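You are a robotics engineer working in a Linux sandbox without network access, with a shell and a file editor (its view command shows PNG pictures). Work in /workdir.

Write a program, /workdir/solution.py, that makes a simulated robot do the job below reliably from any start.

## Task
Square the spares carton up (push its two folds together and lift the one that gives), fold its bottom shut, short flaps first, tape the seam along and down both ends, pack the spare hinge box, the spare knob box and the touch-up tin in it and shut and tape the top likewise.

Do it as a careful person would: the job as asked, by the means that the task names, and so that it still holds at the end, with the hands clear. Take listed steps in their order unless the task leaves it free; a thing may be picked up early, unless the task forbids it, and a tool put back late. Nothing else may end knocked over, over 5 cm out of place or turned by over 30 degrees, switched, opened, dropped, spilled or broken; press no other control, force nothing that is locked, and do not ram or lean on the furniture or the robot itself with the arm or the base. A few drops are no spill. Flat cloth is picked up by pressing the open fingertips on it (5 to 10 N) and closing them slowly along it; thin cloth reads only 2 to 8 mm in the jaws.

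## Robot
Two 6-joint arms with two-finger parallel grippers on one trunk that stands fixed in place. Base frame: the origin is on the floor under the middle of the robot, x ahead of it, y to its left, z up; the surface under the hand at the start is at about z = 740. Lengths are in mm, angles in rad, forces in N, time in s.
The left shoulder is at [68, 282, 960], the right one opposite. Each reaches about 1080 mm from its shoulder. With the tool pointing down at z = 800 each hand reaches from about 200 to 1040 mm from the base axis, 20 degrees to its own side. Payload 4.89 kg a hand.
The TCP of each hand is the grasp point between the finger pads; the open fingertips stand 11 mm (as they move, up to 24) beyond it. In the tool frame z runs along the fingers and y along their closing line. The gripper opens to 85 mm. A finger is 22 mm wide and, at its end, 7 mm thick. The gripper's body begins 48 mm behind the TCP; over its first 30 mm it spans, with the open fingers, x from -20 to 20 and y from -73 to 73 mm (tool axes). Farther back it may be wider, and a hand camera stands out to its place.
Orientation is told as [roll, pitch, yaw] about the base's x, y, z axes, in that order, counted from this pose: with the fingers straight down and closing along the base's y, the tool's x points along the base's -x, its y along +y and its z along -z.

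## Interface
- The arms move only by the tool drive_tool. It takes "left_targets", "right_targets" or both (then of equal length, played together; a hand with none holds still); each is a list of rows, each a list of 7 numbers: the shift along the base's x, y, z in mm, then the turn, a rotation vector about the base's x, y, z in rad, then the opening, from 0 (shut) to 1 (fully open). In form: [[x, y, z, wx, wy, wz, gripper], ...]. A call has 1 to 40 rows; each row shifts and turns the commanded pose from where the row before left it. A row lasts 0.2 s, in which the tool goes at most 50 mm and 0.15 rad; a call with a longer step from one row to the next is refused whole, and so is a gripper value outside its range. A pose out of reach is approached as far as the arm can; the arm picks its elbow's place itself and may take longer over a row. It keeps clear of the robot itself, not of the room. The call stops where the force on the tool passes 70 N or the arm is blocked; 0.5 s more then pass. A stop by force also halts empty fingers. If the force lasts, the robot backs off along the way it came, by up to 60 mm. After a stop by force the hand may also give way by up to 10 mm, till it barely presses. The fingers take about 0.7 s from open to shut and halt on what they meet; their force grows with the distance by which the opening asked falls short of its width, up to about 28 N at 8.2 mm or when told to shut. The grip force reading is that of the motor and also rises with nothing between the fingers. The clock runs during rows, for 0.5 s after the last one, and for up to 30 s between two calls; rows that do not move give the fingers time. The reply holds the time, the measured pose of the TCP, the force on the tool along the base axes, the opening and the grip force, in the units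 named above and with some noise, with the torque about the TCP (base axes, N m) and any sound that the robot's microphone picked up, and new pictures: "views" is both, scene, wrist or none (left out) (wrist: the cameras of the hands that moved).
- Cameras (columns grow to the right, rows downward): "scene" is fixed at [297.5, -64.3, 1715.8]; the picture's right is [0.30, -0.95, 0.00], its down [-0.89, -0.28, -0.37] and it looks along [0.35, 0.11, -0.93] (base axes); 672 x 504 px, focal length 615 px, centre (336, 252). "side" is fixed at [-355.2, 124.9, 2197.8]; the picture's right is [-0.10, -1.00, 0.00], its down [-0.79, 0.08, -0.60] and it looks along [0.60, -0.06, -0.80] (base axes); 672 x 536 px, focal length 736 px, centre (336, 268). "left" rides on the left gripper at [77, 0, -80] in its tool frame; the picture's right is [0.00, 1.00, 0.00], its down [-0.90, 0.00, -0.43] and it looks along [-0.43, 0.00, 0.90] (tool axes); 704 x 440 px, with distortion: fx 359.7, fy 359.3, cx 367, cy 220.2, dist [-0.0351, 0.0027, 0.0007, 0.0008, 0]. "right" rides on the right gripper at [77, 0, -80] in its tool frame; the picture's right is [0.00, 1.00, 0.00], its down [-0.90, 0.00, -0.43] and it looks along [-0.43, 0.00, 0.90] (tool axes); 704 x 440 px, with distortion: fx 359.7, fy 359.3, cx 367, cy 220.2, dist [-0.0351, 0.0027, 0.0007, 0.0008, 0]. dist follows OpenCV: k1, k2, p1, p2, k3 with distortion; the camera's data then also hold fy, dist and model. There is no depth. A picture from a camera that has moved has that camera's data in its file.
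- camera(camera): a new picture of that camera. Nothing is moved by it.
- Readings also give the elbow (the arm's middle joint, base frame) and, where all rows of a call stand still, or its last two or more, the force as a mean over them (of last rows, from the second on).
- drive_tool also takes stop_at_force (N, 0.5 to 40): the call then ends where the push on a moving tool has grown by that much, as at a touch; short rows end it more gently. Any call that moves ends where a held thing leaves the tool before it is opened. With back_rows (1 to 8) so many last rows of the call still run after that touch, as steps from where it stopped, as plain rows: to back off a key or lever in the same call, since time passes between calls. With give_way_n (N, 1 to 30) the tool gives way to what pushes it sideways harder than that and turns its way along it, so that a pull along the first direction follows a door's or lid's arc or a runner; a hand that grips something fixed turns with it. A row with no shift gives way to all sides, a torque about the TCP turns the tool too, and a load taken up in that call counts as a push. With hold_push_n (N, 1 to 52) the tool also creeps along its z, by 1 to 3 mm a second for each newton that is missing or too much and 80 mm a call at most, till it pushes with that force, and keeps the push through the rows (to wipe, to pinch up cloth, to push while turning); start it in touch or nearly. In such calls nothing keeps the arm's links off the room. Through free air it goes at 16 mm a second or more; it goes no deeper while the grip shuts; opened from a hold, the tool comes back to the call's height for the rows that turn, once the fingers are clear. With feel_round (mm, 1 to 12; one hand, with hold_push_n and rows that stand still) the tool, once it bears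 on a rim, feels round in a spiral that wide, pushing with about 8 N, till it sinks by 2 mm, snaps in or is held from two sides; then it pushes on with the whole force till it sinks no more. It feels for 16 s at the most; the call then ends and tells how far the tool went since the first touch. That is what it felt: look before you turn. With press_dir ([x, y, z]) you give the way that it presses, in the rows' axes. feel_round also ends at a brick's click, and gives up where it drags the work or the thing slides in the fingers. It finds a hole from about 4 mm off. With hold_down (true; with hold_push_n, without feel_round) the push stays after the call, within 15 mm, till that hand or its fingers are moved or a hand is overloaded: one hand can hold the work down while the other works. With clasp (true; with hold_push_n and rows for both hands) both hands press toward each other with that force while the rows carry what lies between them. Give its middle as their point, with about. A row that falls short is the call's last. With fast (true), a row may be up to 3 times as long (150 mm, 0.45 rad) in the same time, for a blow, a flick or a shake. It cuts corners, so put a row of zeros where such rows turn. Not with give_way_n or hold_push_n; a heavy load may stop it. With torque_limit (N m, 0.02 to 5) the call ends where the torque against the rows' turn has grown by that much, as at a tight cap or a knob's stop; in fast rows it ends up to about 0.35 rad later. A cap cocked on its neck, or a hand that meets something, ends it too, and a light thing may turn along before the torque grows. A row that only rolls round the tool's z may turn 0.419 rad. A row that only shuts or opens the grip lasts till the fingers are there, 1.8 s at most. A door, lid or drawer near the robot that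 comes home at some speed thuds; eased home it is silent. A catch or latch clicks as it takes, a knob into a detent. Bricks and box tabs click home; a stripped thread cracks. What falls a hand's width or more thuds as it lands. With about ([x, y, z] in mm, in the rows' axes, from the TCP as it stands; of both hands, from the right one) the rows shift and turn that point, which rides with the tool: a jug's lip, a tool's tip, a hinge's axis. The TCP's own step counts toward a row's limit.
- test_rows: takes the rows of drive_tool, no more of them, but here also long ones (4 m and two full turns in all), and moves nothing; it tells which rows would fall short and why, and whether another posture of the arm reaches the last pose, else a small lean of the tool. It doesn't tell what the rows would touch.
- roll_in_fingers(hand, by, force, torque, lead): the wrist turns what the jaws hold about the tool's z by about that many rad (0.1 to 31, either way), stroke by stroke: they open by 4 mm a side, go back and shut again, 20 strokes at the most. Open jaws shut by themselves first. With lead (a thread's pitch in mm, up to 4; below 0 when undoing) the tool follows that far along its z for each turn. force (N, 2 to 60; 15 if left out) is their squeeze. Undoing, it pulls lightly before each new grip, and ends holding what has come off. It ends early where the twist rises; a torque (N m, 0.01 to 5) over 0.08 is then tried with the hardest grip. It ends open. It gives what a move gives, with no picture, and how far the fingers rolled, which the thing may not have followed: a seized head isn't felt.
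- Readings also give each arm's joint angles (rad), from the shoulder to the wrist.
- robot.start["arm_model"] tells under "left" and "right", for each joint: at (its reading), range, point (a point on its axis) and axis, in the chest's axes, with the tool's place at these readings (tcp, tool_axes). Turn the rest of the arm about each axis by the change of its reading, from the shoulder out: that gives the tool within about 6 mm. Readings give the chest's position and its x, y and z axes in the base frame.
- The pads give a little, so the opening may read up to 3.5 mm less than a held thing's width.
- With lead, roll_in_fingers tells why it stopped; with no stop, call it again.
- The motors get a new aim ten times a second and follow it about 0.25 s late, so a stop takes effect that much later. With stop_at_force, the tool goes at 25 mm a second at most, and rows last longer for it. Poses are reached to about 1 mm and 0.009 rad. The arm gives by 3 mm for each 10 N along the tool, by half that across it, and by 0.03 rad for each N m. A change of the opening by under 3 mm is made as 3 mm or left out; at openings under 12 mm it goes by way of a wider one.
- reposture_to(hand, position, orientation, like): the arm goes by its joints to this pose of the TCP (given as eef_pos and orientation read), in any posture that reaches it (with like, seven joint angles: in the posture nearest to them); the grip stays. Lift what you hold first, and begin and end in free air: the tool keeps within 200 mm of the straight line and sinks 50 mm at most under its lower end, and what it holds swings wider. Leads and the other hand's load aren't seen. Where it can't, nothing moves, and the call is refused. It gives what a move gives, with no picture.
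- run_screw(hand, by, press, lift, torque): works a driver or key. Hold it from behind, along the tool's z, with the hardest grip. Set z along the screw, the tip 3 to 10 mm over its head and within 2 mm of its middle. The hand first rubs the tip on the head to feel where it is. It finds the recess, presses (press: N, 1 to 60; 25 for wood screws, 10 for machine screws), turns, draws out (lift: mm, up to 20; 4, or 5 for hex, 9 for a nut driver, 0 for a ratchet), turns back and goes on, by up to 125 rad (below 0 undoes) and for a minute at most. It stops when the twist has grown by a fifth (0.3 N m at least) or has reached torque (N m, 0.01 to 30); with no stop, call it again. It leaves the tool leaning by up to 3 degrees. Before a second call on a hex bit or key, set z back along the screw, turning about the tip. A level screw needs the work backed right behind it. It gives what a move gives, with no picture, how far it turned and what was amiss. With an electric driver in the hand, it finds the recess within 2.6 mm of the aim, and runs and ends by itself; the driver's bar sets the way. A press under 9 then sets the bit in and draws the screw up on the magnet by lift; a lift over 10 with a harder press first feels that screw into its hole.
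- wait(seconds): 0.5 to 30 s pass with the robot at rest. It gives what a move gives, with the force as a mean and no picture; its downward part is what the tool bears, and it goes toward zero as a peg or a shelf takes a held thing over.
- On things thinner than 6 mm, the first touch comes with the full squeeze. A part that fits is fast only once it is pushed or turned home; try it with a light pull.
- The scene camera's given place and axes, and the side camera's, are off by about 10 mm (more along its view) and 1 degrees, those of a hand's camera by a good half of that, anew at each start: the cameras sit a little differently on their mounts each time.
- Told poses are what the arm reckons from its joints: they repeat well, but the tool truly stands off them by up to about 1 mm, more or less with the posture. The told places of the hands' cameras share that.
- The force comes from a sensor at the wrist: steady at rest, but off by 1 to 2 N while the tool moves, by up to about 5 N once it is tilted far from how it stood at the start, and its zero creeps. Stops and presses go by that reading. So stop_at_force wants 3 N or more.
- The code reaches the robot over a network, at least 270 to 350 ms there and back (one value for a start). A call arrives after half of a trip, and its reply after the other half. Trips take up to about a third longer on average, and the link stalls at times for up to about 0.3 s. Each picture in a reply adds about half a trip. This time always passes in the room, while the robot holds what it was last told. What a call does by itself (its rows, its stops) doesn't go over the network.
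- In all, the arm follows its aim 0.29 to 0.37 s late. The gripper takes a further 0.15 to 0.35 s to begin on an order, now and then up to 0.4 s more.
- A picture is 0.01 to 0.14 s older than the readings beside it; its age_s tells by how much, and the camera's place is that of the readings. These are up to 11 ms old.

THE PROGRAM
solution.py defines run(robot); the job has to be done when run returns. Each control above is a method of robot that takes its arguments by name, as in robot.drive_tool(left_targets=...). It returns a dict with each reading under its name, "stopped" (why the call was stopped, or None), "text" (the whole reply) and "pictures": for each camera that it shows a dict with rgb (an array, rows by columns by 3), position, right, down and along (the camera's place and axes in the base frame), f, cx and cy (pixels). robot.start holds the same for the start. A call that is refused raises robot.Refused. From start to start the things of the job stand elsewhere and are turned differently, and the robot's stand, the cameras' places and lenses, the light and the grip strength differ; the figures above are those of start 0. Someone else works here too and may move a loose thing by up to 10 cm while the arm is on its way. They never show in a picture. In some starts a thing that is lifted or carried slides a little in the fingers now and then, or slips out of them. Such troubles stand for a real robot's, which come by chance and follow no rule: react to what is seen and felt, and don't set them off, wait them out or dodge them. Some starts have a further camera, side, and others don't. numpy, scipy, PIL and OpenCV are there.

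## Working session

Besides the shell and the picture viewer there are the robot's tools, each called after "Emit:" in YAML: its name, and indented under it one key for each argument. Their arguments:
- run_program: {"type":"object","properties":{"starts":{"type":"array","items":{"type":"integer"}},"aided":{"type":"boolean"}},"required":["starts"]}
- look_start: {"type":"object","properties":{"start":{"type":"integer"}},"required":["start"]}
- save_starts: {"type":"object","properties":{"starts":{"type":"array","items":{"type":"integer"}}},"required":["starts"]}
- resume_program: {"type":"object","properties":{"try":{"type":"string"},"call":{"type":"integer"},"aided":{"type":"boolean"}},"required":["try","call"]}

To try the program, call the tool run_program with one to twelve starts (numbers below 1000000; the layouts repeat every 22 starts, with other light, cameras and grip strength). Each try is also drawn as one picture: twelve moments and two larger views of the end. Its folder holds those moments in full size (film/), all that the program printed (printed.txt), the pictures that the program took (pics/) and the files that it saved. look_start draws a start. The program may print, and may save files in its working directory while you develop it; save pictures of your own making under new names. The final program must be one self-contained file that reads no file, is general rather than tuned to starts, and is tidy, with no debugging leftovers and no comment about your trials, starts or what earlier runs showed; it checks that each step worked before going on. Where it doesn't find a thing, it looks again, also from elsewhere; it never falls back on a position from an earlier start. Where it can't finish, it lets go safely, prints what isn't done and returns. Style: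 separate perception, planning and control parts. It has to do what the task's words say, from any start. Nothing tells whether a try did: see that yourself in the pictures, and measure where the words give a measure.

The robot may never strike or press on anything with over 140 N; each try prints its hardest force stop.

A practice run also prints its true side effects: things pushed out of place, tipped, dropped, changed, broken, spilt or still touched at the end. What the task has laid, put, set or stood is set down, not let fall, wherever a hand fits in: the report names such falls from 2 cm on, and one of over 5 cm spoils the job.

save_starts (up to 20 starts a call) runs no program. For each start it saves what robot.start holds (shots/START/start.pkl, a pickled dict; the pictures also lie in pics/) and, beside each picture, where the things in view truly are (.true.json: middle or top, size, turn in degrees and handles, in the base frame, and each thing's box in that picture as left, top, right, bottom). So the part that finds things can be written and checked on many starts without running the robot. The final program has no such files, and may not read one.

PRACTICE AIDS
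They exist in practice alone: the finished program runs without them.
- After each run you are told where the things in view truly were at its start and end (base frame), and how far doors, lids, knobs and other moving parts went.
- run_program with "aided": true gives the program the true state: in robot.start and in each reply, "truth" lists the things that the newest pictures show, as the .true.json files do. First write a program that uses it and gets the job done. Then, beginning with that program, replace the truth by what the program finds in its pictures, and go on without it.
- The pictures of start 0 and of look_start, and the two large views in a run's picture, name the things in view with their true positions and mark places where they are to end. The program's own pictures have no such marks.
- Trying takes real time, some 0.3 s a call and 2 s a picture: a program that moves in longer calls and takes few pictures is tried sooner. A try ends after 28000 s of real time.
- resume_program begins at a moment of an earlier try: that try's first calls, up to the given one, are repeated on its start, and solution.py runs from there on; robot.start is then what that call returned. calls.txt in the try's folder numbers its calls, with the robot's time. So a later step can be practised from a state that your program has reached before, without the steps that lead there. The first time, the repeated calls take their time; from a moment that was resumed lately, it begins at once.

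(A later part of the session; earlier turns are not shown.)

```bash
cd /workdir && ls && ls src dev && cat b.sh && cat src/a_geometry.py
```

```text
__pycache__
b.sh
dev
gunpos.json
lib.py
mk.sh
montage.py
pics
runs
shots
solution.py
src
start0
v
dev:
base0.py
bot.py
cam.py
col.py
corners.py
e1.py
e10.py
e11.py
e12.py
e13.py
e14.py
e15.py
e16.py
e17.py
e2.py
e3.py
e4.py
e5.py
e6.py
e7.py
e8.py
e9.py
f1.py
f10.py
f11.py
f2.py
f3.py
f4.py
f5.py
f6.py
f7.py
f8.py
f9.py
gun.py
kin.py
lay.pkl
ld.py
logs.py
steps.py

src:
a_geometry.py
b_perception.py
c_planning.py
d_control.py
x_dev.py
#!/bin/bash
cd /workdir; cat src/a_geometry.py src/b_perception.py src/c_planning.py src/d_control.py "$@" > solution.py; python3 -m py_compile solution.py
"""Square a flat carton up, shut and tape its bottom, pack three things, shut and tape its top.

The file has five parts: geometry, perception, planning, control and the job itself.
Lengths are in mm, forces in N, and angles in rad unless a name or comment says degrees.
"""
import itertools
import math
from typing import NamedTuple, Optional

import cv2
import numpy as np
from scipy.optimize import least_squares
from scipy.spatial.transform import Rotation

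# ======================================================================================
# Geometry
# ======================================================================================

X, Y, Z = np.eye(3)
HANDS = ("left", "right")
TABLE_Z = 740.0
TOOL_DOWN = np.diag([-1.0, 1.0, -1.0])  # the tool's axes at orientation [0, 0, 0]
rad, deg = math.radians, math.degrees

# The carton, measured between its creases.
LENGTH, WIDTH, BOARD = 240.0, 170.0, 3.5
SHORT_CREASE, LONG_CREASE = 47.0, 51.0  # from the middle of the walls
FLAP = 85.0
HALF_OPEN = LONG_CREASE + FLAP  # from the middle of the walls to the edge of an open flap
HALF_SHUT = LONG_CREASE + BOARD  # ... to the outside of a shut one
HALF_WIDE = WIDTH / 2 + BOARD

# The tape gun in its own frame: x from the handle to the nose, z up as it lies on its side.
GUN_HEIGHT = 29.0  # of the frame's origin over the table
ROLLER, ROLLER_RADIUS = np.array([141.5, -50.5, 0.0]), 12.0
ROLL, ROLL_RADIUS = np.array([36.6, 10.0, 0.0]), 54.0
HANDLE, HANDLE_WIDTH = np.array([-56.0, -16.5, 0.0]), 23.3


class Item(NamedTuple):
    """One of the things to pack."""
    name: str
    length: float
    width: float
    height: float
    is_round: bool = False


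HINGE_BOX = Item("spare hinge box", 100.0, 54.0, 40.0)
KNOB_BOX = Item("spare knob box", 85.0, 52.0, 40.0)
TIN = Item("touch-up tin", 52.0, 52.0, 42.0, True)
ITEMS = (HINGE_BOX, KNOB_BOX, TIN)


class Trouble(Exception):
    """A step did not work."""


def unit(v):
    v = np.asarray(v, float)
    return v / np.linalg.norm(v)


def turn(axis, angle):
    return Rotation.from_rotvec(unit(axis) * angle).as_matrix()


def turn_between(R_from, R_to):
    """The rotation vector that takes one orientation to another."""
    return Rotation.from_matrix(R_to @ R_from.T).as_rotvec()


def axes(z, x):
    """The orientation with this z axis, and its x axis as near to the given one as can be."""
    z = unit(z)
    x = unit(x - z * (x @ z))
    return np.column_stack([x, np.cross(z, x), z])


def wrap(angle, period=2 * math.pi):
    return (angle + period / 2) % period - period / 2


class Pose(NamedTuple):
    """A tool's place and axes, and the opening of its fingers (None: as it is)."""
    p: np.ndarray
    R: np.ndarray
    g: Optional[float] = None

    def moved(self, shift):
        return self._replace(p=self.p + shift)

    def backed(self, distance):
        return self.moved(-self.R[:, 2] * distance)

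    def opened(self, g):
        return self._replace(g=g)


class Site:
    """A frame on the table top. e1 points along its yaw, e2 to the left of that."""

    def __init__(self, origin, yaw):
        self.origin = np.array([origin[0], origin[1], TABLE_Z])
        self.yaw = float(yaw)
        self.e1 = np.array([math.cos(yaw), math.sin(yaw), 0.0])
        self.e2 = np.cross(Z, self.e1)
        self.R = np.column_stack([self.e1, self.e2, Z])

    def at(self, a, b, z=0.0):
        return self.origin + self.e1 * a + self.e2 * b + Z * z

    def world(self, points):
        return self.origin + np.asarray(points, float) @ self.R.T

    def local(self, points):
        return (np.asarray(points, float) - self.origin) @ self.R

    def shifted(self, a, b, yaw=0.0):
        return Site(self.at(a, b), self.yaw + yaw)

    def towards(self, other, share):
        return Site(self.origin + (other.origin - self.origin) * share,
                    self.yaw + wrap(other.yaw - self.yaw) * share)

    def distance(self, other):
        return float(np.linalg.norm(self.origin - other.origin))
```

```bash
cd /workdir && cat src/b_perception.py
```

```text
# ======================================================================================
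# Perception: cameras
# ======================================================================================

def _warmth(r, b):
    return (r - b) / (r + b + 20)


def _table_tint(r, g, b):
    """Likeness to the grey that most of the picture's middle greys have."""
    grey = (np.abs(_warmth(r, b)) < 0.12) & (g > 85) & (g < 200)
    light, warmth = np.log(g + 10), _warmth(r, b)
    off = np.hypot((light - np.median(light[grey])) / 0.3, (warmth - np.median(warmth[grey])) / 0.1)
    return -2 * np.clip(off - 0.5, 0, 1)


TINTS = {
    "table": _table_tint,
    "white": lambda r, g, b: 4 * np.log(np.minimum(np.minimum(r, g), b) + 15),
    "card": lambda r, g, b: 7 * np.clip(_warmth(r, b), 0.04, 0.32),
    "red": lambda r, g, b: 9 * np.clip(np.minimum(r + b - 2 * g, r - b) / (r + g + b + 30), 0.03, 0.25),
    "blue": lambda r, g, b: 11 * np.clip((b - np.maximum(r, g)) / (r + g + b + 30), 0.03, 0.21),
    "green": lambda r, g, b: 11 * np.clip((g - np.maximum(r, b)) / (r + g + b + 30), 0.01, 0.19),
}


class View:
    """A picture, and the camera's place as told and then corrected by its mounting error."""

    def __init__(self, camera, picture, error=np.zeros(6)):
        self.camera, self.picture = camera, picture
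        self.rgb = np.asarray(picture["rgb"])
        told = Rotation.from_matrix(np.column_stack([picture["right"], picture["down"], picture["along"]])).as_matrix()
        self.position = np.array(picture["position"], float) + told @ error[:3]
        self.R = told @ Rotation.from_rotvec(error[3:]).as_matrix()
        self.K = np.array([[picture["f"], 0, picture["cx"]], [0, picture.get("fy", picture["f"]), picture["cy"]], [0, 0, 1]])
        self.dist = np.array(picture.get("dist", np.zeros(5)), float)
        self.tints = {}

    def tint(self, name, blur=0.7):
        """How much each pixel has of a colour; a clear edge is a step of 1 to 2."""
        key = (name, round(blur, 1))
        if key not in self.tints:
            self.tints[key] = cv2.GaussianBlur(TINTS[name](*cv2.split(self.rgb.astype(np.float32))), (0, 0), key[1])
        return self.tints[key]

    def directions(self, pixels):
        """Where these pixels look, in the camera's own axes."""
        flat = cv2.undistortPoints(np.asarray(pixels, float).reshape(-1, 1, 2), self.K, self.dist).reshape(-1, 2)
        rays = np.column_stack([flat, np.ones(len(flat))])
        return rays / np.linalg.norm(rays, axis=1, keepdims=True)

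    def sample(self, image, points):
        """The image's values at a table of points in the room; NaN outside it and where the fingers are."""
        local = (points - self.position).astype(np.float32) @ self.R.astype(np.float32)
        depth = np.maximum(local[..., 2], 1.0)
        x, y = np.clip(local[..., 0] / depth, -2, 2), np.clip(local[..., 1] / depth, -2, 2)
        (k1, k2, p1, p2, k3), r2 = self.dist.astype(np.float32), x * x + y * y
        stretch = 1 + r2 * (k1 + r2 * (k2 + r2 * k3))
        u = self.K[0, 0] * (x * stretch + 2 * p1 * x * y + p2 * (r2 + 2 * x * x)) + self.K[0, 2]
        v = self.K[1, 1] * (y * stretch + 2 * p2 * x * y + p1 * (r2 + 2 * y * y)) + self.K[1, 2]
        if self.camera in HANDS:
            u[(y > 0.08) & (np.abs(x) > 0.29)] = -9
        return cv2.remap(image, u.astype(np.float32), v.astype(np.float32), cv2.INTER_LINEAR,
                         borderValue=(math.nan,) * 4)


def matched_rays(views):
    """Pairs of rays that see the same spot: (index of a view, its rays, index of another, its rays)."""
    sift, matcher, spots = cv2.SIFT_create(1500), cv2.BFMatcher(), []
    for view in views:
        points, looks = sift.detectAndCompute(cv2.cvtColor(view.rgb, cv2.COLOR_RGB2GRAY), None)
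        spots.append((view.directions([point.pt for point in points]), looks) if len(points) > 1 else None)
    for i, j in itertools.combinations([k for k, found in enumerate(spots) if found], 2):
        good = [best for best, second in matcher.knnMatch(spots[i][1], spots[j][1], k=2)
                if best.distance < 0.8 * second.distance]
        a, b = spots[i][0][[m.queryIdx for m in good]], spots[j][0][[m.trainIdx for m in good]]
        miss, distance = ray_miss(views[i], a, views[j], b)
        keep = (np.abs(miss) < 0.06) & (distance > 180)
        if keep.sum() >= 8:
            yield i, a[keep], j, b[keep]


def ray_miss(view_a, a, view_b, b):
    """By what angle pairs of rays miss each other, and how far from the nearer camera they come closest."""
    a, b, base = a @ view_a.R.T, b @ view_b.R.T, view_b.position - view_a.position
    normal = np.cross(a, b)
    area = (normal * normal).sum(axis=1) + 1e-9
    distances = [(np.cross(base, ray) * normal).sum(axis=1) / area for ray in (b, a)]
    return normal @ base / np.sqrt(area) / np.hypot(*distances), np.minimum(*distances)


def mounting_errors(views):
    """How each hand's camera sits off its told place: the correction under which its rays meet."""
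    pairs, scale = list(matched_rays(views)), np.tile([5.0, 5.0, 5.0, 0.01, 0.01, 0.01], 2)

    def misses(values):
        errors = dict(zip(HANDS, (values * scale).reshape(2, 6)))
        fixed = [View(view.camera, view.picture, errors[view.camera]) for view in views]
        return np.concatenate([ray_miss(fixed[i], a, fixed[j], b)[0] / 0.001 for i, a, j, b in pairs] + [values * 0.5])

    values = np.zeros(12)
    for tolerance in (8.0, 3.0, 1.0):
        values = least_squares(misses, values, loss="cauchy", f_scale=tolerance).x
    for hand in HANDS:
        if sum(len(a) for i, a, j, _ in pairs if views[i].camera == views[j].camera == hand) < 100:
            raise Trouble(f"the {hand} hand's camera sees too little to be calibrated")
    return dict(zip(HANDS, (values * scale).reshape(2, 6)))


# ======================================================================================
# Perception: finding things by their outlines
# ======================================================================================

class Edge(NamedTuple):
    """Points along an edge in a thing's own frame, and the ways from them in which a tint falls off."""
    tint: str
    points: np.ndarray
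    outward: np.ndarray


class Shape(NamedTuple):
    """A thing's edges, how coarsely it can be searched for, and the score from which it counts as seen."""
    edges: list
    grain: float
    enough: float


def line(tint, a, b, outward, count):
    points = np.linspace(a, b, 2 * count + 1)[1::2]
    return Edge(tint, points, np.tile(np.asarray(outward, float), (count, 1)))


def joined(*edges):
    return Edge(edges[0].tint, np.vstack([e.points for e in edges]), np.vstack([e.outward for e in edges]))


def rectangle(tint, low, high, z, counts):
    (x0, y0), (x1, y1) = low, high
    return joined(line(tint, (x0, y0, z), (x1, y0, z), -Y, counts[0]), line(tint, (x0, y1, z), (x1, y1, z), Y, counts[0]),
                  line(tint, (x0, y0, z), (x0, y1, z), -X, counts[1]), line(tint, (x1, y0, z), (x1, y1, z), X, counts[1]))


def circle(tint, middle, radius, count, sign=1):
    angles = np.arange(count) * 2 * math.pi / count
    outward = np.column_stack([np.cos(angles), np.sin(angles), np.zeros(count)])
    return Edge(tint, middle + outward * radius, outward * sign)


def box_shape(item, band_tint):
    """The label on a box's top: a coloured band along one side, the rest white."""
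    a, b, band = item.length / 2, item.width / 2, item.width * 0.24
    return Shape([rectangle("white", (-a, -b), (a, band), item.height, (9, 7)),
                  rectangle(band_tint, (-a, band), (a, b), item.height, (9, 1))], 5.0, 0.45)


def lid_shape(item):
    """The dark groove round a tin's lid."""
    top = Z * item.height
    return Shape([joined(circle("white", top, 22.0, 24, -1), circle("white", top, 19.0, 24))], 1.5, 0.55)


TABLE_SHAPE = Shape([joined(line("table", (20, 0, 0), (700, 0, 0), -Y, 40),
                            line("table", (0, 20, 0), (0, 600, 0), -X, 40))], 10.0, 0.3)
ITEM_SHAPES = {HINGE_BOX: box_shape(HINGE_BOX, "blue"), KNOB_BOX: box_shape(KNOB_BOX, "green"), TIN: lid_shape(TIN)}
GUN_SHAPE = Shape([joined(circle("red", ROLL + Z * 54, 36.5, 24),
                          rectangle("red", (-152.5, -27.5), (-23, -5.5), 42, (14, 4)))], 7.0, 0.45)
FLAT_SHAPE = Shape([joined(*(edge for side in (-1, 1) for edge in (
    line("card", (-117, side * 55, 7), (-117, side * HALF_OPEN, 7), -X, 12),
    line("card", (291, side * 55, 9), (291, side * HALF_OPEN, 9), X, 12),
    line("card", (-117, side * HALF_OPEN, 5), (48, side * HALF_OPEN, 5), Y * side, 10),
    line("card", (54, side * HALF_OPEN, 14), (291, side * HALF_OPEN, 14), Y * side, 14))))], 12.0, 0.45)


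def outline_scores(view, shape, places, spread, gain=1.0):
    """How well the picture bears a shape out at each place (x, y, yaw): 1 if all of its edges show.

    Each edge point is judged by the tint at this distance to either side of it.
    """
    if len(places) > 20000:
        return np.concatenate([outline_scores(view, shape, part, spread, gain)
                               for part in np.array_split(places, len(places) // 10000)])
    x, y, yaw = places.T[:, :, None].astype(np.float32)
    c, s = np.cos(yaw), np.sin(yaw)
    blur = max(0.7, 0.35 * spread / pixel_size(view, shape, places.mean(axis=0)))

    def tints(edge, side):
        a, b, z = (edge.points + edge.outward * side * spread).T.astype(np.float32)
        points = np.stack([x + c * a - s * b, y + s * a + c * b, np.broadcast_to(TABLE_Z + z, (len(x), len(z)))], axis=-1)
        return view.sample(view.tint(edge.tint, blur), points)

    steps = np.hstack([tints(edge, -1) - tints(edge, 1) for edge in shape.edges])
    return np.nan_to_num(np.tanh(gain * steps)).mean(axis=1)


def pixel_size(view, shape, place):
    top = np.array([place[0], place[1], TABLE_Z + shape.edges[0].points[0, 2]])
    return float(np.linalg.norm(top - view.position)) / view.K[0, 0]


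def locate(view, shape, near, reach, swing):
    """The best place for a shape within reach (along e1, along e2) and swing (of yaw) of a site, and its score."""
    size = max(np.linalg.norm(edge.points[:, :2], axis=1).max() for edge in shape.edges)

    def grid(extents, step):
        ranges = [np.linspace(-extent, extent, 2 * math.ceil(extent * scale / step) + 1)
                  for extent, scale in zip(extents, (1, 1, size))]
        return np.array(np.meshgrid(*ranges)).reshape(3, -1).T

    places = grid((*np.broadcast_to(reach, 2), swing), 1.4 * shape.grain)
    places = places @ near.R.T + (*near.origin[:2], near.yaw)
    scores, found = outline_scores(view, shape, places, shape.grain), []
    for _ in range(5):
        place = places[np.argmax(scores)]
        scores[np.linalg.norm((places - place) * (1, 1, size), axis=1) < 4 * shape.grain] = -1
        finest = min(shape.grain, max(1.0, 1.5 * pixel_size(view, shape, place)))
        for step in shape.grain * 0.6 ** np.arange(1, math.log(0.15 * finest / shape.grain, 0.6) + 1):
            nearby = place + grid((2 * step, 2 * step, 2 * step / size * (swing > 0)), step * 1.01)
            place = nearby[np.argmax(outline_scores(view, shape, nearby, max(finest, 1.3 * step), 0.4))]
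        found.append((outline_scores(view, shape, place[None], min(shape.grain, 2 * finest))[0], tuple(place)))
    score, place = max(found)
    return Site(place[:2], wrap(place[2])), float(score)
```

```bash
cd /workdir && cat src/c_planning.py
```

```text
# ======================================================================================
# Planning: kinematics and clearance
# ======================================================================================

JOINT_RANGE = np.array([[-2.967, 2.967], [-1.658, 1.955], [0.035, 2.862],
                        [-1.152, 4.765], [0.05, 2.967], [-3.054, 3.054]])
RIGHT_BASE = np.array([60.0, -420.0, 960.0])  # the left arm is the right one's mirror image
MIRROR = np.diag([1.0, -1.0, 1.0])
UPPER_ARM, FOREARM, WRIST_LINK, TOOL_LENGTH = 425.0, 392.0, 100.0, 242.0
SIDE_STEPS = (138.0, -131.0, 127.0)  # sideways offsets at the shoulder, elbow and wrist
FLANGE = np.array([[-1.0, 0, 0], [0, 0, 1], [0, 1, 0]])


def _about_x(a):
    c, s = math.cos(a), math.sin(a)
    return np.array([[1, 0, 0], [0, c, -s], [0, s, c]])


def _about_y(a):
    c, s = math.cos(a), math.sin(a)
    return np.array([[c, 0, s], [0, 1, 0], [-s, 0, c]])


def _about_z(a):
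    c, s = math.cos(a), math.sin(a)
    return np.array([[c, -s, 0], [s, c, 0], [0, 0, 1]])


def arm_points(hand, q):
    """The corners of the arm's chain from its base to the TCP, and the tool's axes."""
    plane = _about_z(q[0])
    upper = plane @ _about_y(q[1])
    fore = upper @ _about_y(q[2])
    wrist = fore @ _about_y(-q[3])
    R = wrist @ _about_x(-q[4]) @ _about_y(q[5]) @ FLANGE
    side = plane[:, 1]
    points = np.cumsum([RIGHT_BASE, side * SIDE_STEPS[0], upper[:, 2] * UPPER_ARM, side * SIDE_STEPS[1],
                        fore[:, 2] * FOREARM, side * SIDE_STEPS[2], wrist[:, 0] * WRIST_LINK,
                        R[:, 2] * TOOL_LENGTH], axis=0)
    return (points @ MIRROR, MIRROR @ R @ MIRROR) if hand == "left" else (points, R)


def joints_for(hand, pose):
    """The six joint angles that reach a pose with the elbow up, or None."""
    p, R = (MIRROR @ pose.p, MIRROR @ pose.R @ MIRROR) if hand == "left" else pose[:2]
    wrist = p - R[:, 2] * TOOL_LENGTH - RIGHT_BASE
    radius, side = math.hypot(wrist[0], wrist[1]), sum(SIDE_STEPS)
    if radius <= side:
        return None
    q0 = math.atan2(wrist[1], wrist[0]) - math.asin(side / radius)
    wrist, M = _about_z(-q0) @ wrist, _about_z(-q0) @ R @ FLANGE.T
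    q4 = math.acos(np.clip(M[1, 1], -1, 1))
    pitch, q5 = math.atan2(-M[0, 1], -M[2, 1]), math.atan2(-M[1, 0], M[1, 2])
    x, z = wrist[0] - WRIST_LINK * math.cos(pitch), wrist[2] + WRIST_LINK * math.sin(pitch)
    bend = (x * x + z * z - UPPER_ARM ** 2 - FOREARM ** 2) / (2 * UPPER_ARM * FOREARM)
    if abs(bend) > 1:
        return None
    q2 = math.acos(bend)
    q1 = math.atan2(x, z) - math.atan2(FOREARM * math.sin(q2), UPPER_ARM + FOREARM * bend)
    middle = JOINT_RANGE[3].mean()
    return np.array([q0, q1, q2, middle + wrap(q1 + q2 - pitch - middle), q4, q5])


def joint_margin(q):
    """How far the nearest joint is from the end of its range."""
    if q is None:
        return -1.0
    return float(min((q - JOINT_RANGE[:, 0]).min(), (JOINT_RANGE[:, 1] - q).min()))


def reaches(hand, *poses, margin=0.15):
    return all(joint_margin(joints_for(hand, pose)) >= margin for pose in poses)


def balls(a, b, radius, count):
    """A row of spheres (x, y, z, radius) from one point to another."""
    return np.column_stack([np.linspace(a, b, count), np.full(count, float(radius))])


def hand_balls(g):
    """Spheres round the gripper and its camera, in the tool's frame."""
    finger, link = 42.5 * g + 4, 39 + 11 * g
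    return np.vstack([balls((0, 0, -255), (0, 0, -115), 43, 5),
                      balls((0, -link, -58), (0, link, -58), 23, 4),
                      balls((-38, 0, -100), (80, 0, -100), 26, 4),
                      balls((0, finger, -25), (0, finger, 4), 12, 3),
                      balls((0, -finger, -25), (0, -finger, 4), 12, 3)])


def arm_balls(hand, q, g, load=None):
    """Spheres round an arm from its upper arm on; a load's spheres are given in the tool's frame."""
    points, R = arm_points(hand, q)
    tool = hand_balls(g) if load is None else np.vstack([hand_balls(g), load])
    tool[:, :3] = points[-1] + tool[:, :3] @ R.T
    return np.vstack([balls(points[1], points[2], 58, 9), balls(points[2], points[3], 60, 3),
                      balls(points[3], points[4], 44, 10), balls(points[4], points[5], 49, 4),
                      balls(points[5], points[6], 48, 3), tool])


TRUNK = np.vstack([balls((0, 0, 900), (20, 0, 1450), 50, 10), balls((60, -80, 1480), (60, 80, 1480), 75, 4),
                   balls((60, -330, 850), (60, 330, 850), 55, 12)])


class Block(NamedTuple):
    """A box to keep clear of."""
    middle: np.ndarray
    R: np.ndarray
    half: np.ndarray

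    @staticmethod
    def on(site, low, high):
        low, high = np.array(low, float), np.array(high, float)
        return Block(site.world((low + high) / 2), site.R, (high - low) / 2)

    def gap(self, spheres):
        d = np.abs((spheres[:, :3] - self.middle) @ self.R) - self.half
        outside = np.linalg.norm(np.maximum(d, 0), axis=1) + np.minimum(d.max(axis=1), 0)
        return float((outside - spheres[:, 3]).min())


def balls_gap(a, b):
    return float((np.linalg.norm(a[:, None, :3] - b[None, :, :3], axis=2) - a[:, None, 3] - b[None, :, 3]).min())


def furniture(table):
    """The leaflet, the rack behind it and the cabinet, placed from the table's near corner."""
    slope = math.atan2(96, 265)
    leaflet = Block(table.at(440, 340 + 48 + 20, 132 - 7), table.R @ _about_x(-slope), np.array([260, 21, 141]))
    return [leaflet, Block.on(table, (180, 420, 0), (700, 600, 230)),
            Block.on(table, (-20, 850, 0), (900, 1300, 260)),
            Block.on(table, (-800, 415, -740), (-110, 1300, 160))]


def clearance(joints, openings, blocks, loads=None):
    """The smallest gap from the arms to each other, the trunk and the blocks.

    A joint near the end of its range counts as a small gap, too.
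    """
    gaps, arms = [], []
    for hand, q in joints.items():
        gaps.append(150 * joint_margin(q))
        if q is not None:
            arms.append(arm_balls(hand, q, openings[hand], (loads or {}).get(hand)))
            gaps += [block.gap(arms[-1]) for block in blocks] + [balls_gap(arms[-1][9:], TRUNK)]
    if len(arms) == 2:
        gaps.append(balls_gap(*arms))
    return min(gaps)


def pose_clearance(poses, blocks, loads=None):
    return clearance({hand: joints_for(hand, pose) for hand, pose in poses.items()},
                     {hand: 1.0 if pose.g is None else pose.g for hand, pose in poses.items()}, blocks, loads)


def rest_pose(hand):
    """Out of the way, high at the robot's side."""
    side = 1 if hand == "left" else -1
    return Pose(np.array([430.0, side * 520.0, 1170.0]), TOOL_DOWN)


def plan_travel(start, goal, openings, blocks, loads):
    """Poses for both hands that lead through free air, by the joints, to the goal poses.

    start holds both hands' poses, goal those of the hands that are to move.
    """
    def raised(poses, height):
        lifted = {hand: poses[hand].moved(Z * height) for hand in goal}
        return {hand: pose if reaches(hand, pose) else poses[hand] for hand, pose in lifted.items()}

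    if not all(reaches(hand, pose, margin=0.03) for hand, pose in goal.items()):
        raise Trouble("a pose is out of reach")
    rest = {hand: rest_pose(hand) for hand in goal}
    options = [[], [raised(goal, 80)], [raised(start, 80)], [raised(start, 80), raised(goal, 80)],
               [raised(start, 180), raised(goal, 180)], [rest], [raised(start, 100), rest, raised(goal, 100)]]
    options += [[{hand: rest[hand]}, {other: goal[other]}] for hand in goal for other in goal if other != hand]
    options += [[{other: goal[other]}] for other in goal if len(goal) == 2]

    def sweep(vias):
        now, states = {hand: joints_for(hand, start[hand]) for hand in HANDS}, []
        for via in [*vias, goal]:
            then = {**now, **{hand: joints_for(hand, pose) for hand, pose in via.items()}}
            if any(q is None for q in [*now.values(), *then.values()]):
                return []
            count = 1 + int(max(np.abs(then[hand] - now[hand]).max() for hand in HANDS) / 0.12)
            states += [{hand: now[hand] + (then[hand] - now[hand]) * k / count for hand in HANDS}
                       for k in range(1, count + 1)]
            now = then
        return states

    ends = min(clearance({hand: joints_for(hand, poses[hand]) for hand in HANDS}, openings, blocks, loads)
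               for poses in (start, {**start, **goal}))
    best_gap, best = -5.0 + min(ends, 0.0), None
    for vias in options:
        states = sweep(vias)
        gap = min((clearance(state, openings, blocks, loads) for state in states), default=-math.inf)
        if gap > best_gap:
            best_gap, best = gap, states
        if best_gap >= min(25.0, ends - 2.0):
            break
    if best is None:
        raise Trouble("no free way for the arms")
    path = [{hand: arm_points(hand, state[hand]) for hand in goal} for state in best[:-1]]
    return [{hand: Pose(points[-1], R, goal[hand].g) for hand, (points, R) in step.items()} for step in path] + [goal]


# ======================================================================================
# Planning: where the hands go in each step
# ======================================================================================

ENDS = (("left", -1.0), ("right", 1.0))  # which hand works at which end of the carton
SIDES = (("left", 1.0), ("right", -1.0))  # ... and at which of its long sides


def tip_length(g):
    """How far the fingertips stand beyond the TCP at an opening."""
    return float(np.interp(g, [0.2, 0.4, 0.6, 0.8, 1.0], [24, 23, 21, 17, 11]))


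def tips_on(point, normal, R, g):
    """The pose in which the fingertips' leading edge touches a surface at this point."""
    edge = 11 * np.clip(-6 * (normal @ R[:, 0]), -1, 1)
    return Pose(point - R[:, 2] * tip_length(g) - R[:, 0] * edge, R, g)


def leaning(out, lean):
    """Fingers down, with the wrist leaning outward and the camera on the outer side."""
    return axes(-Z * math.cos(lean) - out * math.sin(lean), out)


def fold_poses(flat, gap=0.0, height=0.0, right_lean=rad(1)):
    """The fingers' flanks beside the two folds of the flat carton."""
    reach = {"left": LENGTH / 2, "right": LENGTH / 2 + WIDTH - 10 * math.tan(right_lean - rad(1))}
    poses = {}
    for hand, sign in ENDS:
        R = leaning(flat.e1 * sign, right_lean if hand == "right" else rad(1))
        tip = flat.at(sign * (reach[hand] + gap), 0, 2 + height)
        poses[hand] = Pose(tip - R[:, 2] * 23 + R[:, 0] * 11, R, 0.4)
    return poses


def opening_poses(site, angle, squeeze=0.0, ease=0.0):
    """The right hand behind the rising fold and the left at the other, with the end walls at this many degrees."""
    flat = fold_poses(site)
    fold = site.at(LENGTH / 2 + WIDTH * math.cos(rad(angle)), 0, 4 + WIDTH * math.sin(rad(angle)))
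    R = turn(site.e2, -rad(np.interp(angle, [25, 90, 150], [0, 42, 55]))) @ flat["right"].R
    aside, overlap = np.interp(angle, [6, 45], [11.5, 14]), np.interp(angle, [6, 45], [14, 10])
    right = Pose(fold + R[:, 0] * (aside - squeeze) - R[:, 2] * (overlap + ease), R, 0.4)
    tilt = turn(site.e2, -rad(np.interp(angle, [30, 100], [0, 30])))
    heel = -Z * 23 - site.e1 * 11
    left = Pose(flat["left"].p + heel - tilt @ heel + site.e1 * squeeze, tilt @ flat["left"].R, 0.4)
    return {"left": left, "right": right}


CLASP_LEAN = rad(32)
CLASP_SWING = (rad(52), rad(-38))  # where a quarter turn of the hands begins and ends
CARRY_SWING = rad(18)


def clasp_poses(site, height, swing, gaps=(0.0, 0.0), back=0.0):
    """Both hands' fingertips on the middles of the end walls; swing leans them toward the robot."""
    up, poses = turn(site.e1, swing) @ Z, {}
    for (hand, sign), gap in zip(ENDS, gaps):
        out = site.e1 * sign
        R = axes(-up * math.cos(CLASP_LEAN) - out * math.sin(CLASP_LEAN), out)
        poses[hand] = tips_on(site.at(sign * (LENGTH / 2 + BOARD + gap), 0, height), out, R, 0.8).backed(back)
    return poses


def flap_tips(crease, out, angle, radius, lean, g, gap=0.0):
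    """Fingertips on the outside of a flap that is bent inward by this many degrees from upright."""
    along = Z * math.cos(rad(angle)) - out * math.sin(rad(angle))
    normal = out * math.cos(rad(angle)) + Z * math.sin(rad(angle))
    return tips_on(crease + along * radius + normal * (BOARD + gap), normal, leaning(out, lean), g)


def short_flap_poses(site, middle, angle, gap=0.0):
    """Both hands on the short flaps; middle is the height of the middle of the walls."""
    lean = rad(np.interp(angle, [120, 170], [25, 0]))
    return {hand: flap_tips(site.at(sign * LENGTH / 2, 0, middle + SHORT_CREASE), site.e1 * sign,
                            angle, 55, lean, 0.6, gap) for hand, sign in ENDS}


def long_flap_poses(site, middle, angle, gap=0.0):
    """Both hands on the faces of the long flaps, in line with each other."""
    return {hand: flap_tips(site.at(0, sign * WIDTH / 2, middle + LONG_CREASE), site.e2 * sign,
                            angle, 58, rad(25), 1.0, gap) for hand, sign in SIDES}


def seam_hold_pose(site, middle, gap=0.0):
    """The left hand's fingers, one on each long flap, near the left end."""
    return tips_on(site.at(-70, 0, middle + HALF_SHUT + gap), Z, leaning(-site.e1, rad(45)), 0.8)


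def side_hold_pose(site, middle, gap=0.0):
    """The left hand's fingers on the far long flap, out of the tape gun's way."""
    out = site.e2 * math.cos(rad(35)) - site.e1 * math.sin(rad(35))
    return tips_on(site.at(0, 68, middle + HALF_SHUT + gap), Z, leaning(out, rad(38)), 0.15)


GUN_SLANT = rad(48)  # the hand leans back over the handle, which then rests against the palm
GUN_IN_TOOL = axes(-Z * math.cos(GUN_SLANT) + X * math.sin(GUN_SLANT), X).T
GUN_BALLS = np.vstack([balls((-140, -16.5, 0), (-30, -16.5, 0), 18, 5), balls(ROLL, ROLL, 58, 1),
                       balls((60, -30, -15), (135, -40, -15), 18, 4)])
GUN_LOAD = np.column_stack([(GUN_BALLS[:, :3] - HANDLE) @ GUN_IN_TOOL.T, GUN_BALLS[:, 3]])
TILT_FIRST, TILT_LAST = 70.0, -10.0  # degrees, at the end wall where the tape begins and where it ends
TAPE_LEG = 66.0


def gun_grasp_pose(gun):
    return Pose(gun.world(HANDLE + Z * GUN_HEIGHT), gun.R @ GUN_IN_TOOL.T)


def taping_pose(site, along, height, tilt):
    """The right hand's pose with the gun upright over the seam and its roller's middle at this place."""
    slope = rad(50 + tilt)
    nose = site.e1 * math.cos(slope) - Z * math.sin(slope)
    back = site.e1 * math.sin(slope) + Z * math.cos(slope)
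    gun = np.column_stack([nose, back, np.cross(nose, back)])
    return Pose(site.at(along, 0, height) + gun @ (HANDLE - ROLLER), gun @ GUN_IN_TOOL.T, 0.0)


def item_grasp_pose(place, item, height=0.0):
    """From above across the item's width; place.e1 runs along its length, on the camera's side.

    A box is taken off its middle and the tin with a leaning wrist, so that the hand fits between the long flaps.
    """
    aside, depth, lean = (0, 2, rad(19)) if item.is_round else (10, 13, 0.0)
    return Pose(place.at(aside, 0, item.height - depth + height), leaning(place.e1, lean))


def packing_place(site, item):
    """Where an item lies in the carton, and how high its foot is.

    All lie across the middle, the small box on the large one, where the short flaps swing past them.
    """
    across, yaw, foot = {HINGE_BOX: (-31.5, 90, BOARD), KNOB_BOX: (-31.5, 90, BOARD + HINGE_BOX.height),
                         TIN: (53, -90, BOARD)}[item]
    return site.shifted(0, across, rad(yaw)), foot


def parking_place(table, index):
    """A free place on the strip of table to the left of the leaflet."""
    return table.shifted(90, 680 - 90 * index, math.pi)


CAMERA_PLACE = np.array([77.0, 0.0, -80.0])  # of a hand's camera, in the tool's frame
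CLEAR_SIGHT = axes((-0.25, 0.0, 0.968), Y)  # the line of sight that passes well over the fingers


def look_pose(eye, target, right):
    """The pose that puts the hand's camera at eye, looking at target, with this way to the picture's right."""
    R = axes(target - eye, right) @ CLEAR_SIGHT.T
    return Pose(eye - R @ CAMERA_PLACE, R, 1.0)


def overhead_poses(hand, target, distance, right):
    """Poses that look down on a point: from straight above, then from farther and farther toward the shoulder."""
    shoulder = MIRROR @ RIGHT_BASE if hand == "left" else RIGHT_BASE
    home = unit((shoulder - target) * (1, 1, 0))
    for slant in np.radians([0, 8, 16, 24, 32, 40]):
        eye = target + distance * (Z * math.cos(slant) + home * math.sin(slant))
        for roll in (0, 180, 30, -30, 150, -150):
            yield look_pose(eye, target, turn(Z, rad(roll)) @ right)


def survey_poses(hand, table):
    """Views of the leaflet and the table round it from all sides, with the wrist rolled this way and that."""
    leaflet = (420, 380, 110)
    spots = {"left": [((130, 120, 440), (170, 200, 0), 0), ((110, 150, 320), leaflet, 90), ((200, 90, 400), leaflet, 30),
                      ((290, 20, 290), leaflet, 0), ((410, 40, 300), leaflet, -60), ((300, 170, 400), leaflet, -90)],
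             "right": [((740, 100, 400), (800, 200, 0), -60), ((660, 100, 320), leaflet, -45), ((470, 170, 420), leaflet, -90),
                       ((450, 10, 290), leaflet, 0), ((270, 110, 340), leaflet, 30), ((360, 70, 400), leaflet, 90)]}
    for eye, target, roll in spots[hand]:
        eye, target = table.world(eye), table.world(target)
        yield look_pose(eye, target, turn(target - eye, rad(roll)) @ -table.e1)


def _turning_gaps(site, blocks):
    first, last = CLASP_SWING
    yield pose_clearance(fold_poses(site, 12), blocks)
    yield pose_clearance(clasp_poses(site, HALF_WIDE, first, (15, 85), 30), blocks)
    for height, swing in ((HALF_OPEN, first), (HALF_OPEN, last), (HALF_SHUT, last), (HALF_OPEN, CARRY_SWING)):
        yield pose_clearance(clasp_poses(site, height, swing, (15, 15), 50), blocks)
        yield pose_clearance(clasp_poses(site, height, swing), blocks)


def _taping_gaps(site, blocks):
    loads, wall = {"right": GUN_LOAD}, LENGTH / 2 + BOARD + ROLLER_RADIUS
    for middle in (HALF_OPEN, HALF_SHUT):
        top = middle + HALF_SHUT
        for along, height in ((-wall, top + 12), (-wall, top - TAPE_LEG)):
            yield 15 + pose_clearance({"left": side_hold_pose(site, middle),
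                                       "right": taping_pose(site, along, height, TILT_LAST)}, blocks, loads)
        yield pose_clearance({"left": seam_hold_pose(site, middle),
                              "right": taping_pose(site, wall + 25, top - TAPE_LEG, TILT_FIRST)}, blocks, loads)
        yield pose_clearance(clasp_poses(site, middle, CARRY_SWING, (15, 15), 50), blocks)
        yield pose_clearance(short_flap_poses(site, middle, 0, 15), blocks)
        yield pose_clearance(long_flap_poses(site, middle, 0, 15), blocks)


def choose_site(table, gaps, yaws):
    """The place near the table's front edge that leaves the arms the most room in the given poses."""
    blocks, best_gap, best = furniture(table), -math.inf, None
    for along in range(160, 480, 20):
        for yaw in yaws:
            site, least = table.shifted(along, 140, rad(yaw)), math.inf
            for gap in gaps(site, blocks):
                least = min(least, gap)
                if least <= best_gap:
                    break
            else:
                best_gap, best = least, site
    if best_gap < 0:
        raise Trouble("no room to work on the table")
    return best


def choose_sites(table):
    """Where the carton is squared and turned over, and where it is folded, packed and taped."""
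    return choose_site(table, _turning_gaps, (-20, -27, -34)), choose_site(table, _taping_gaps, (0, 4, 8, -4))
```

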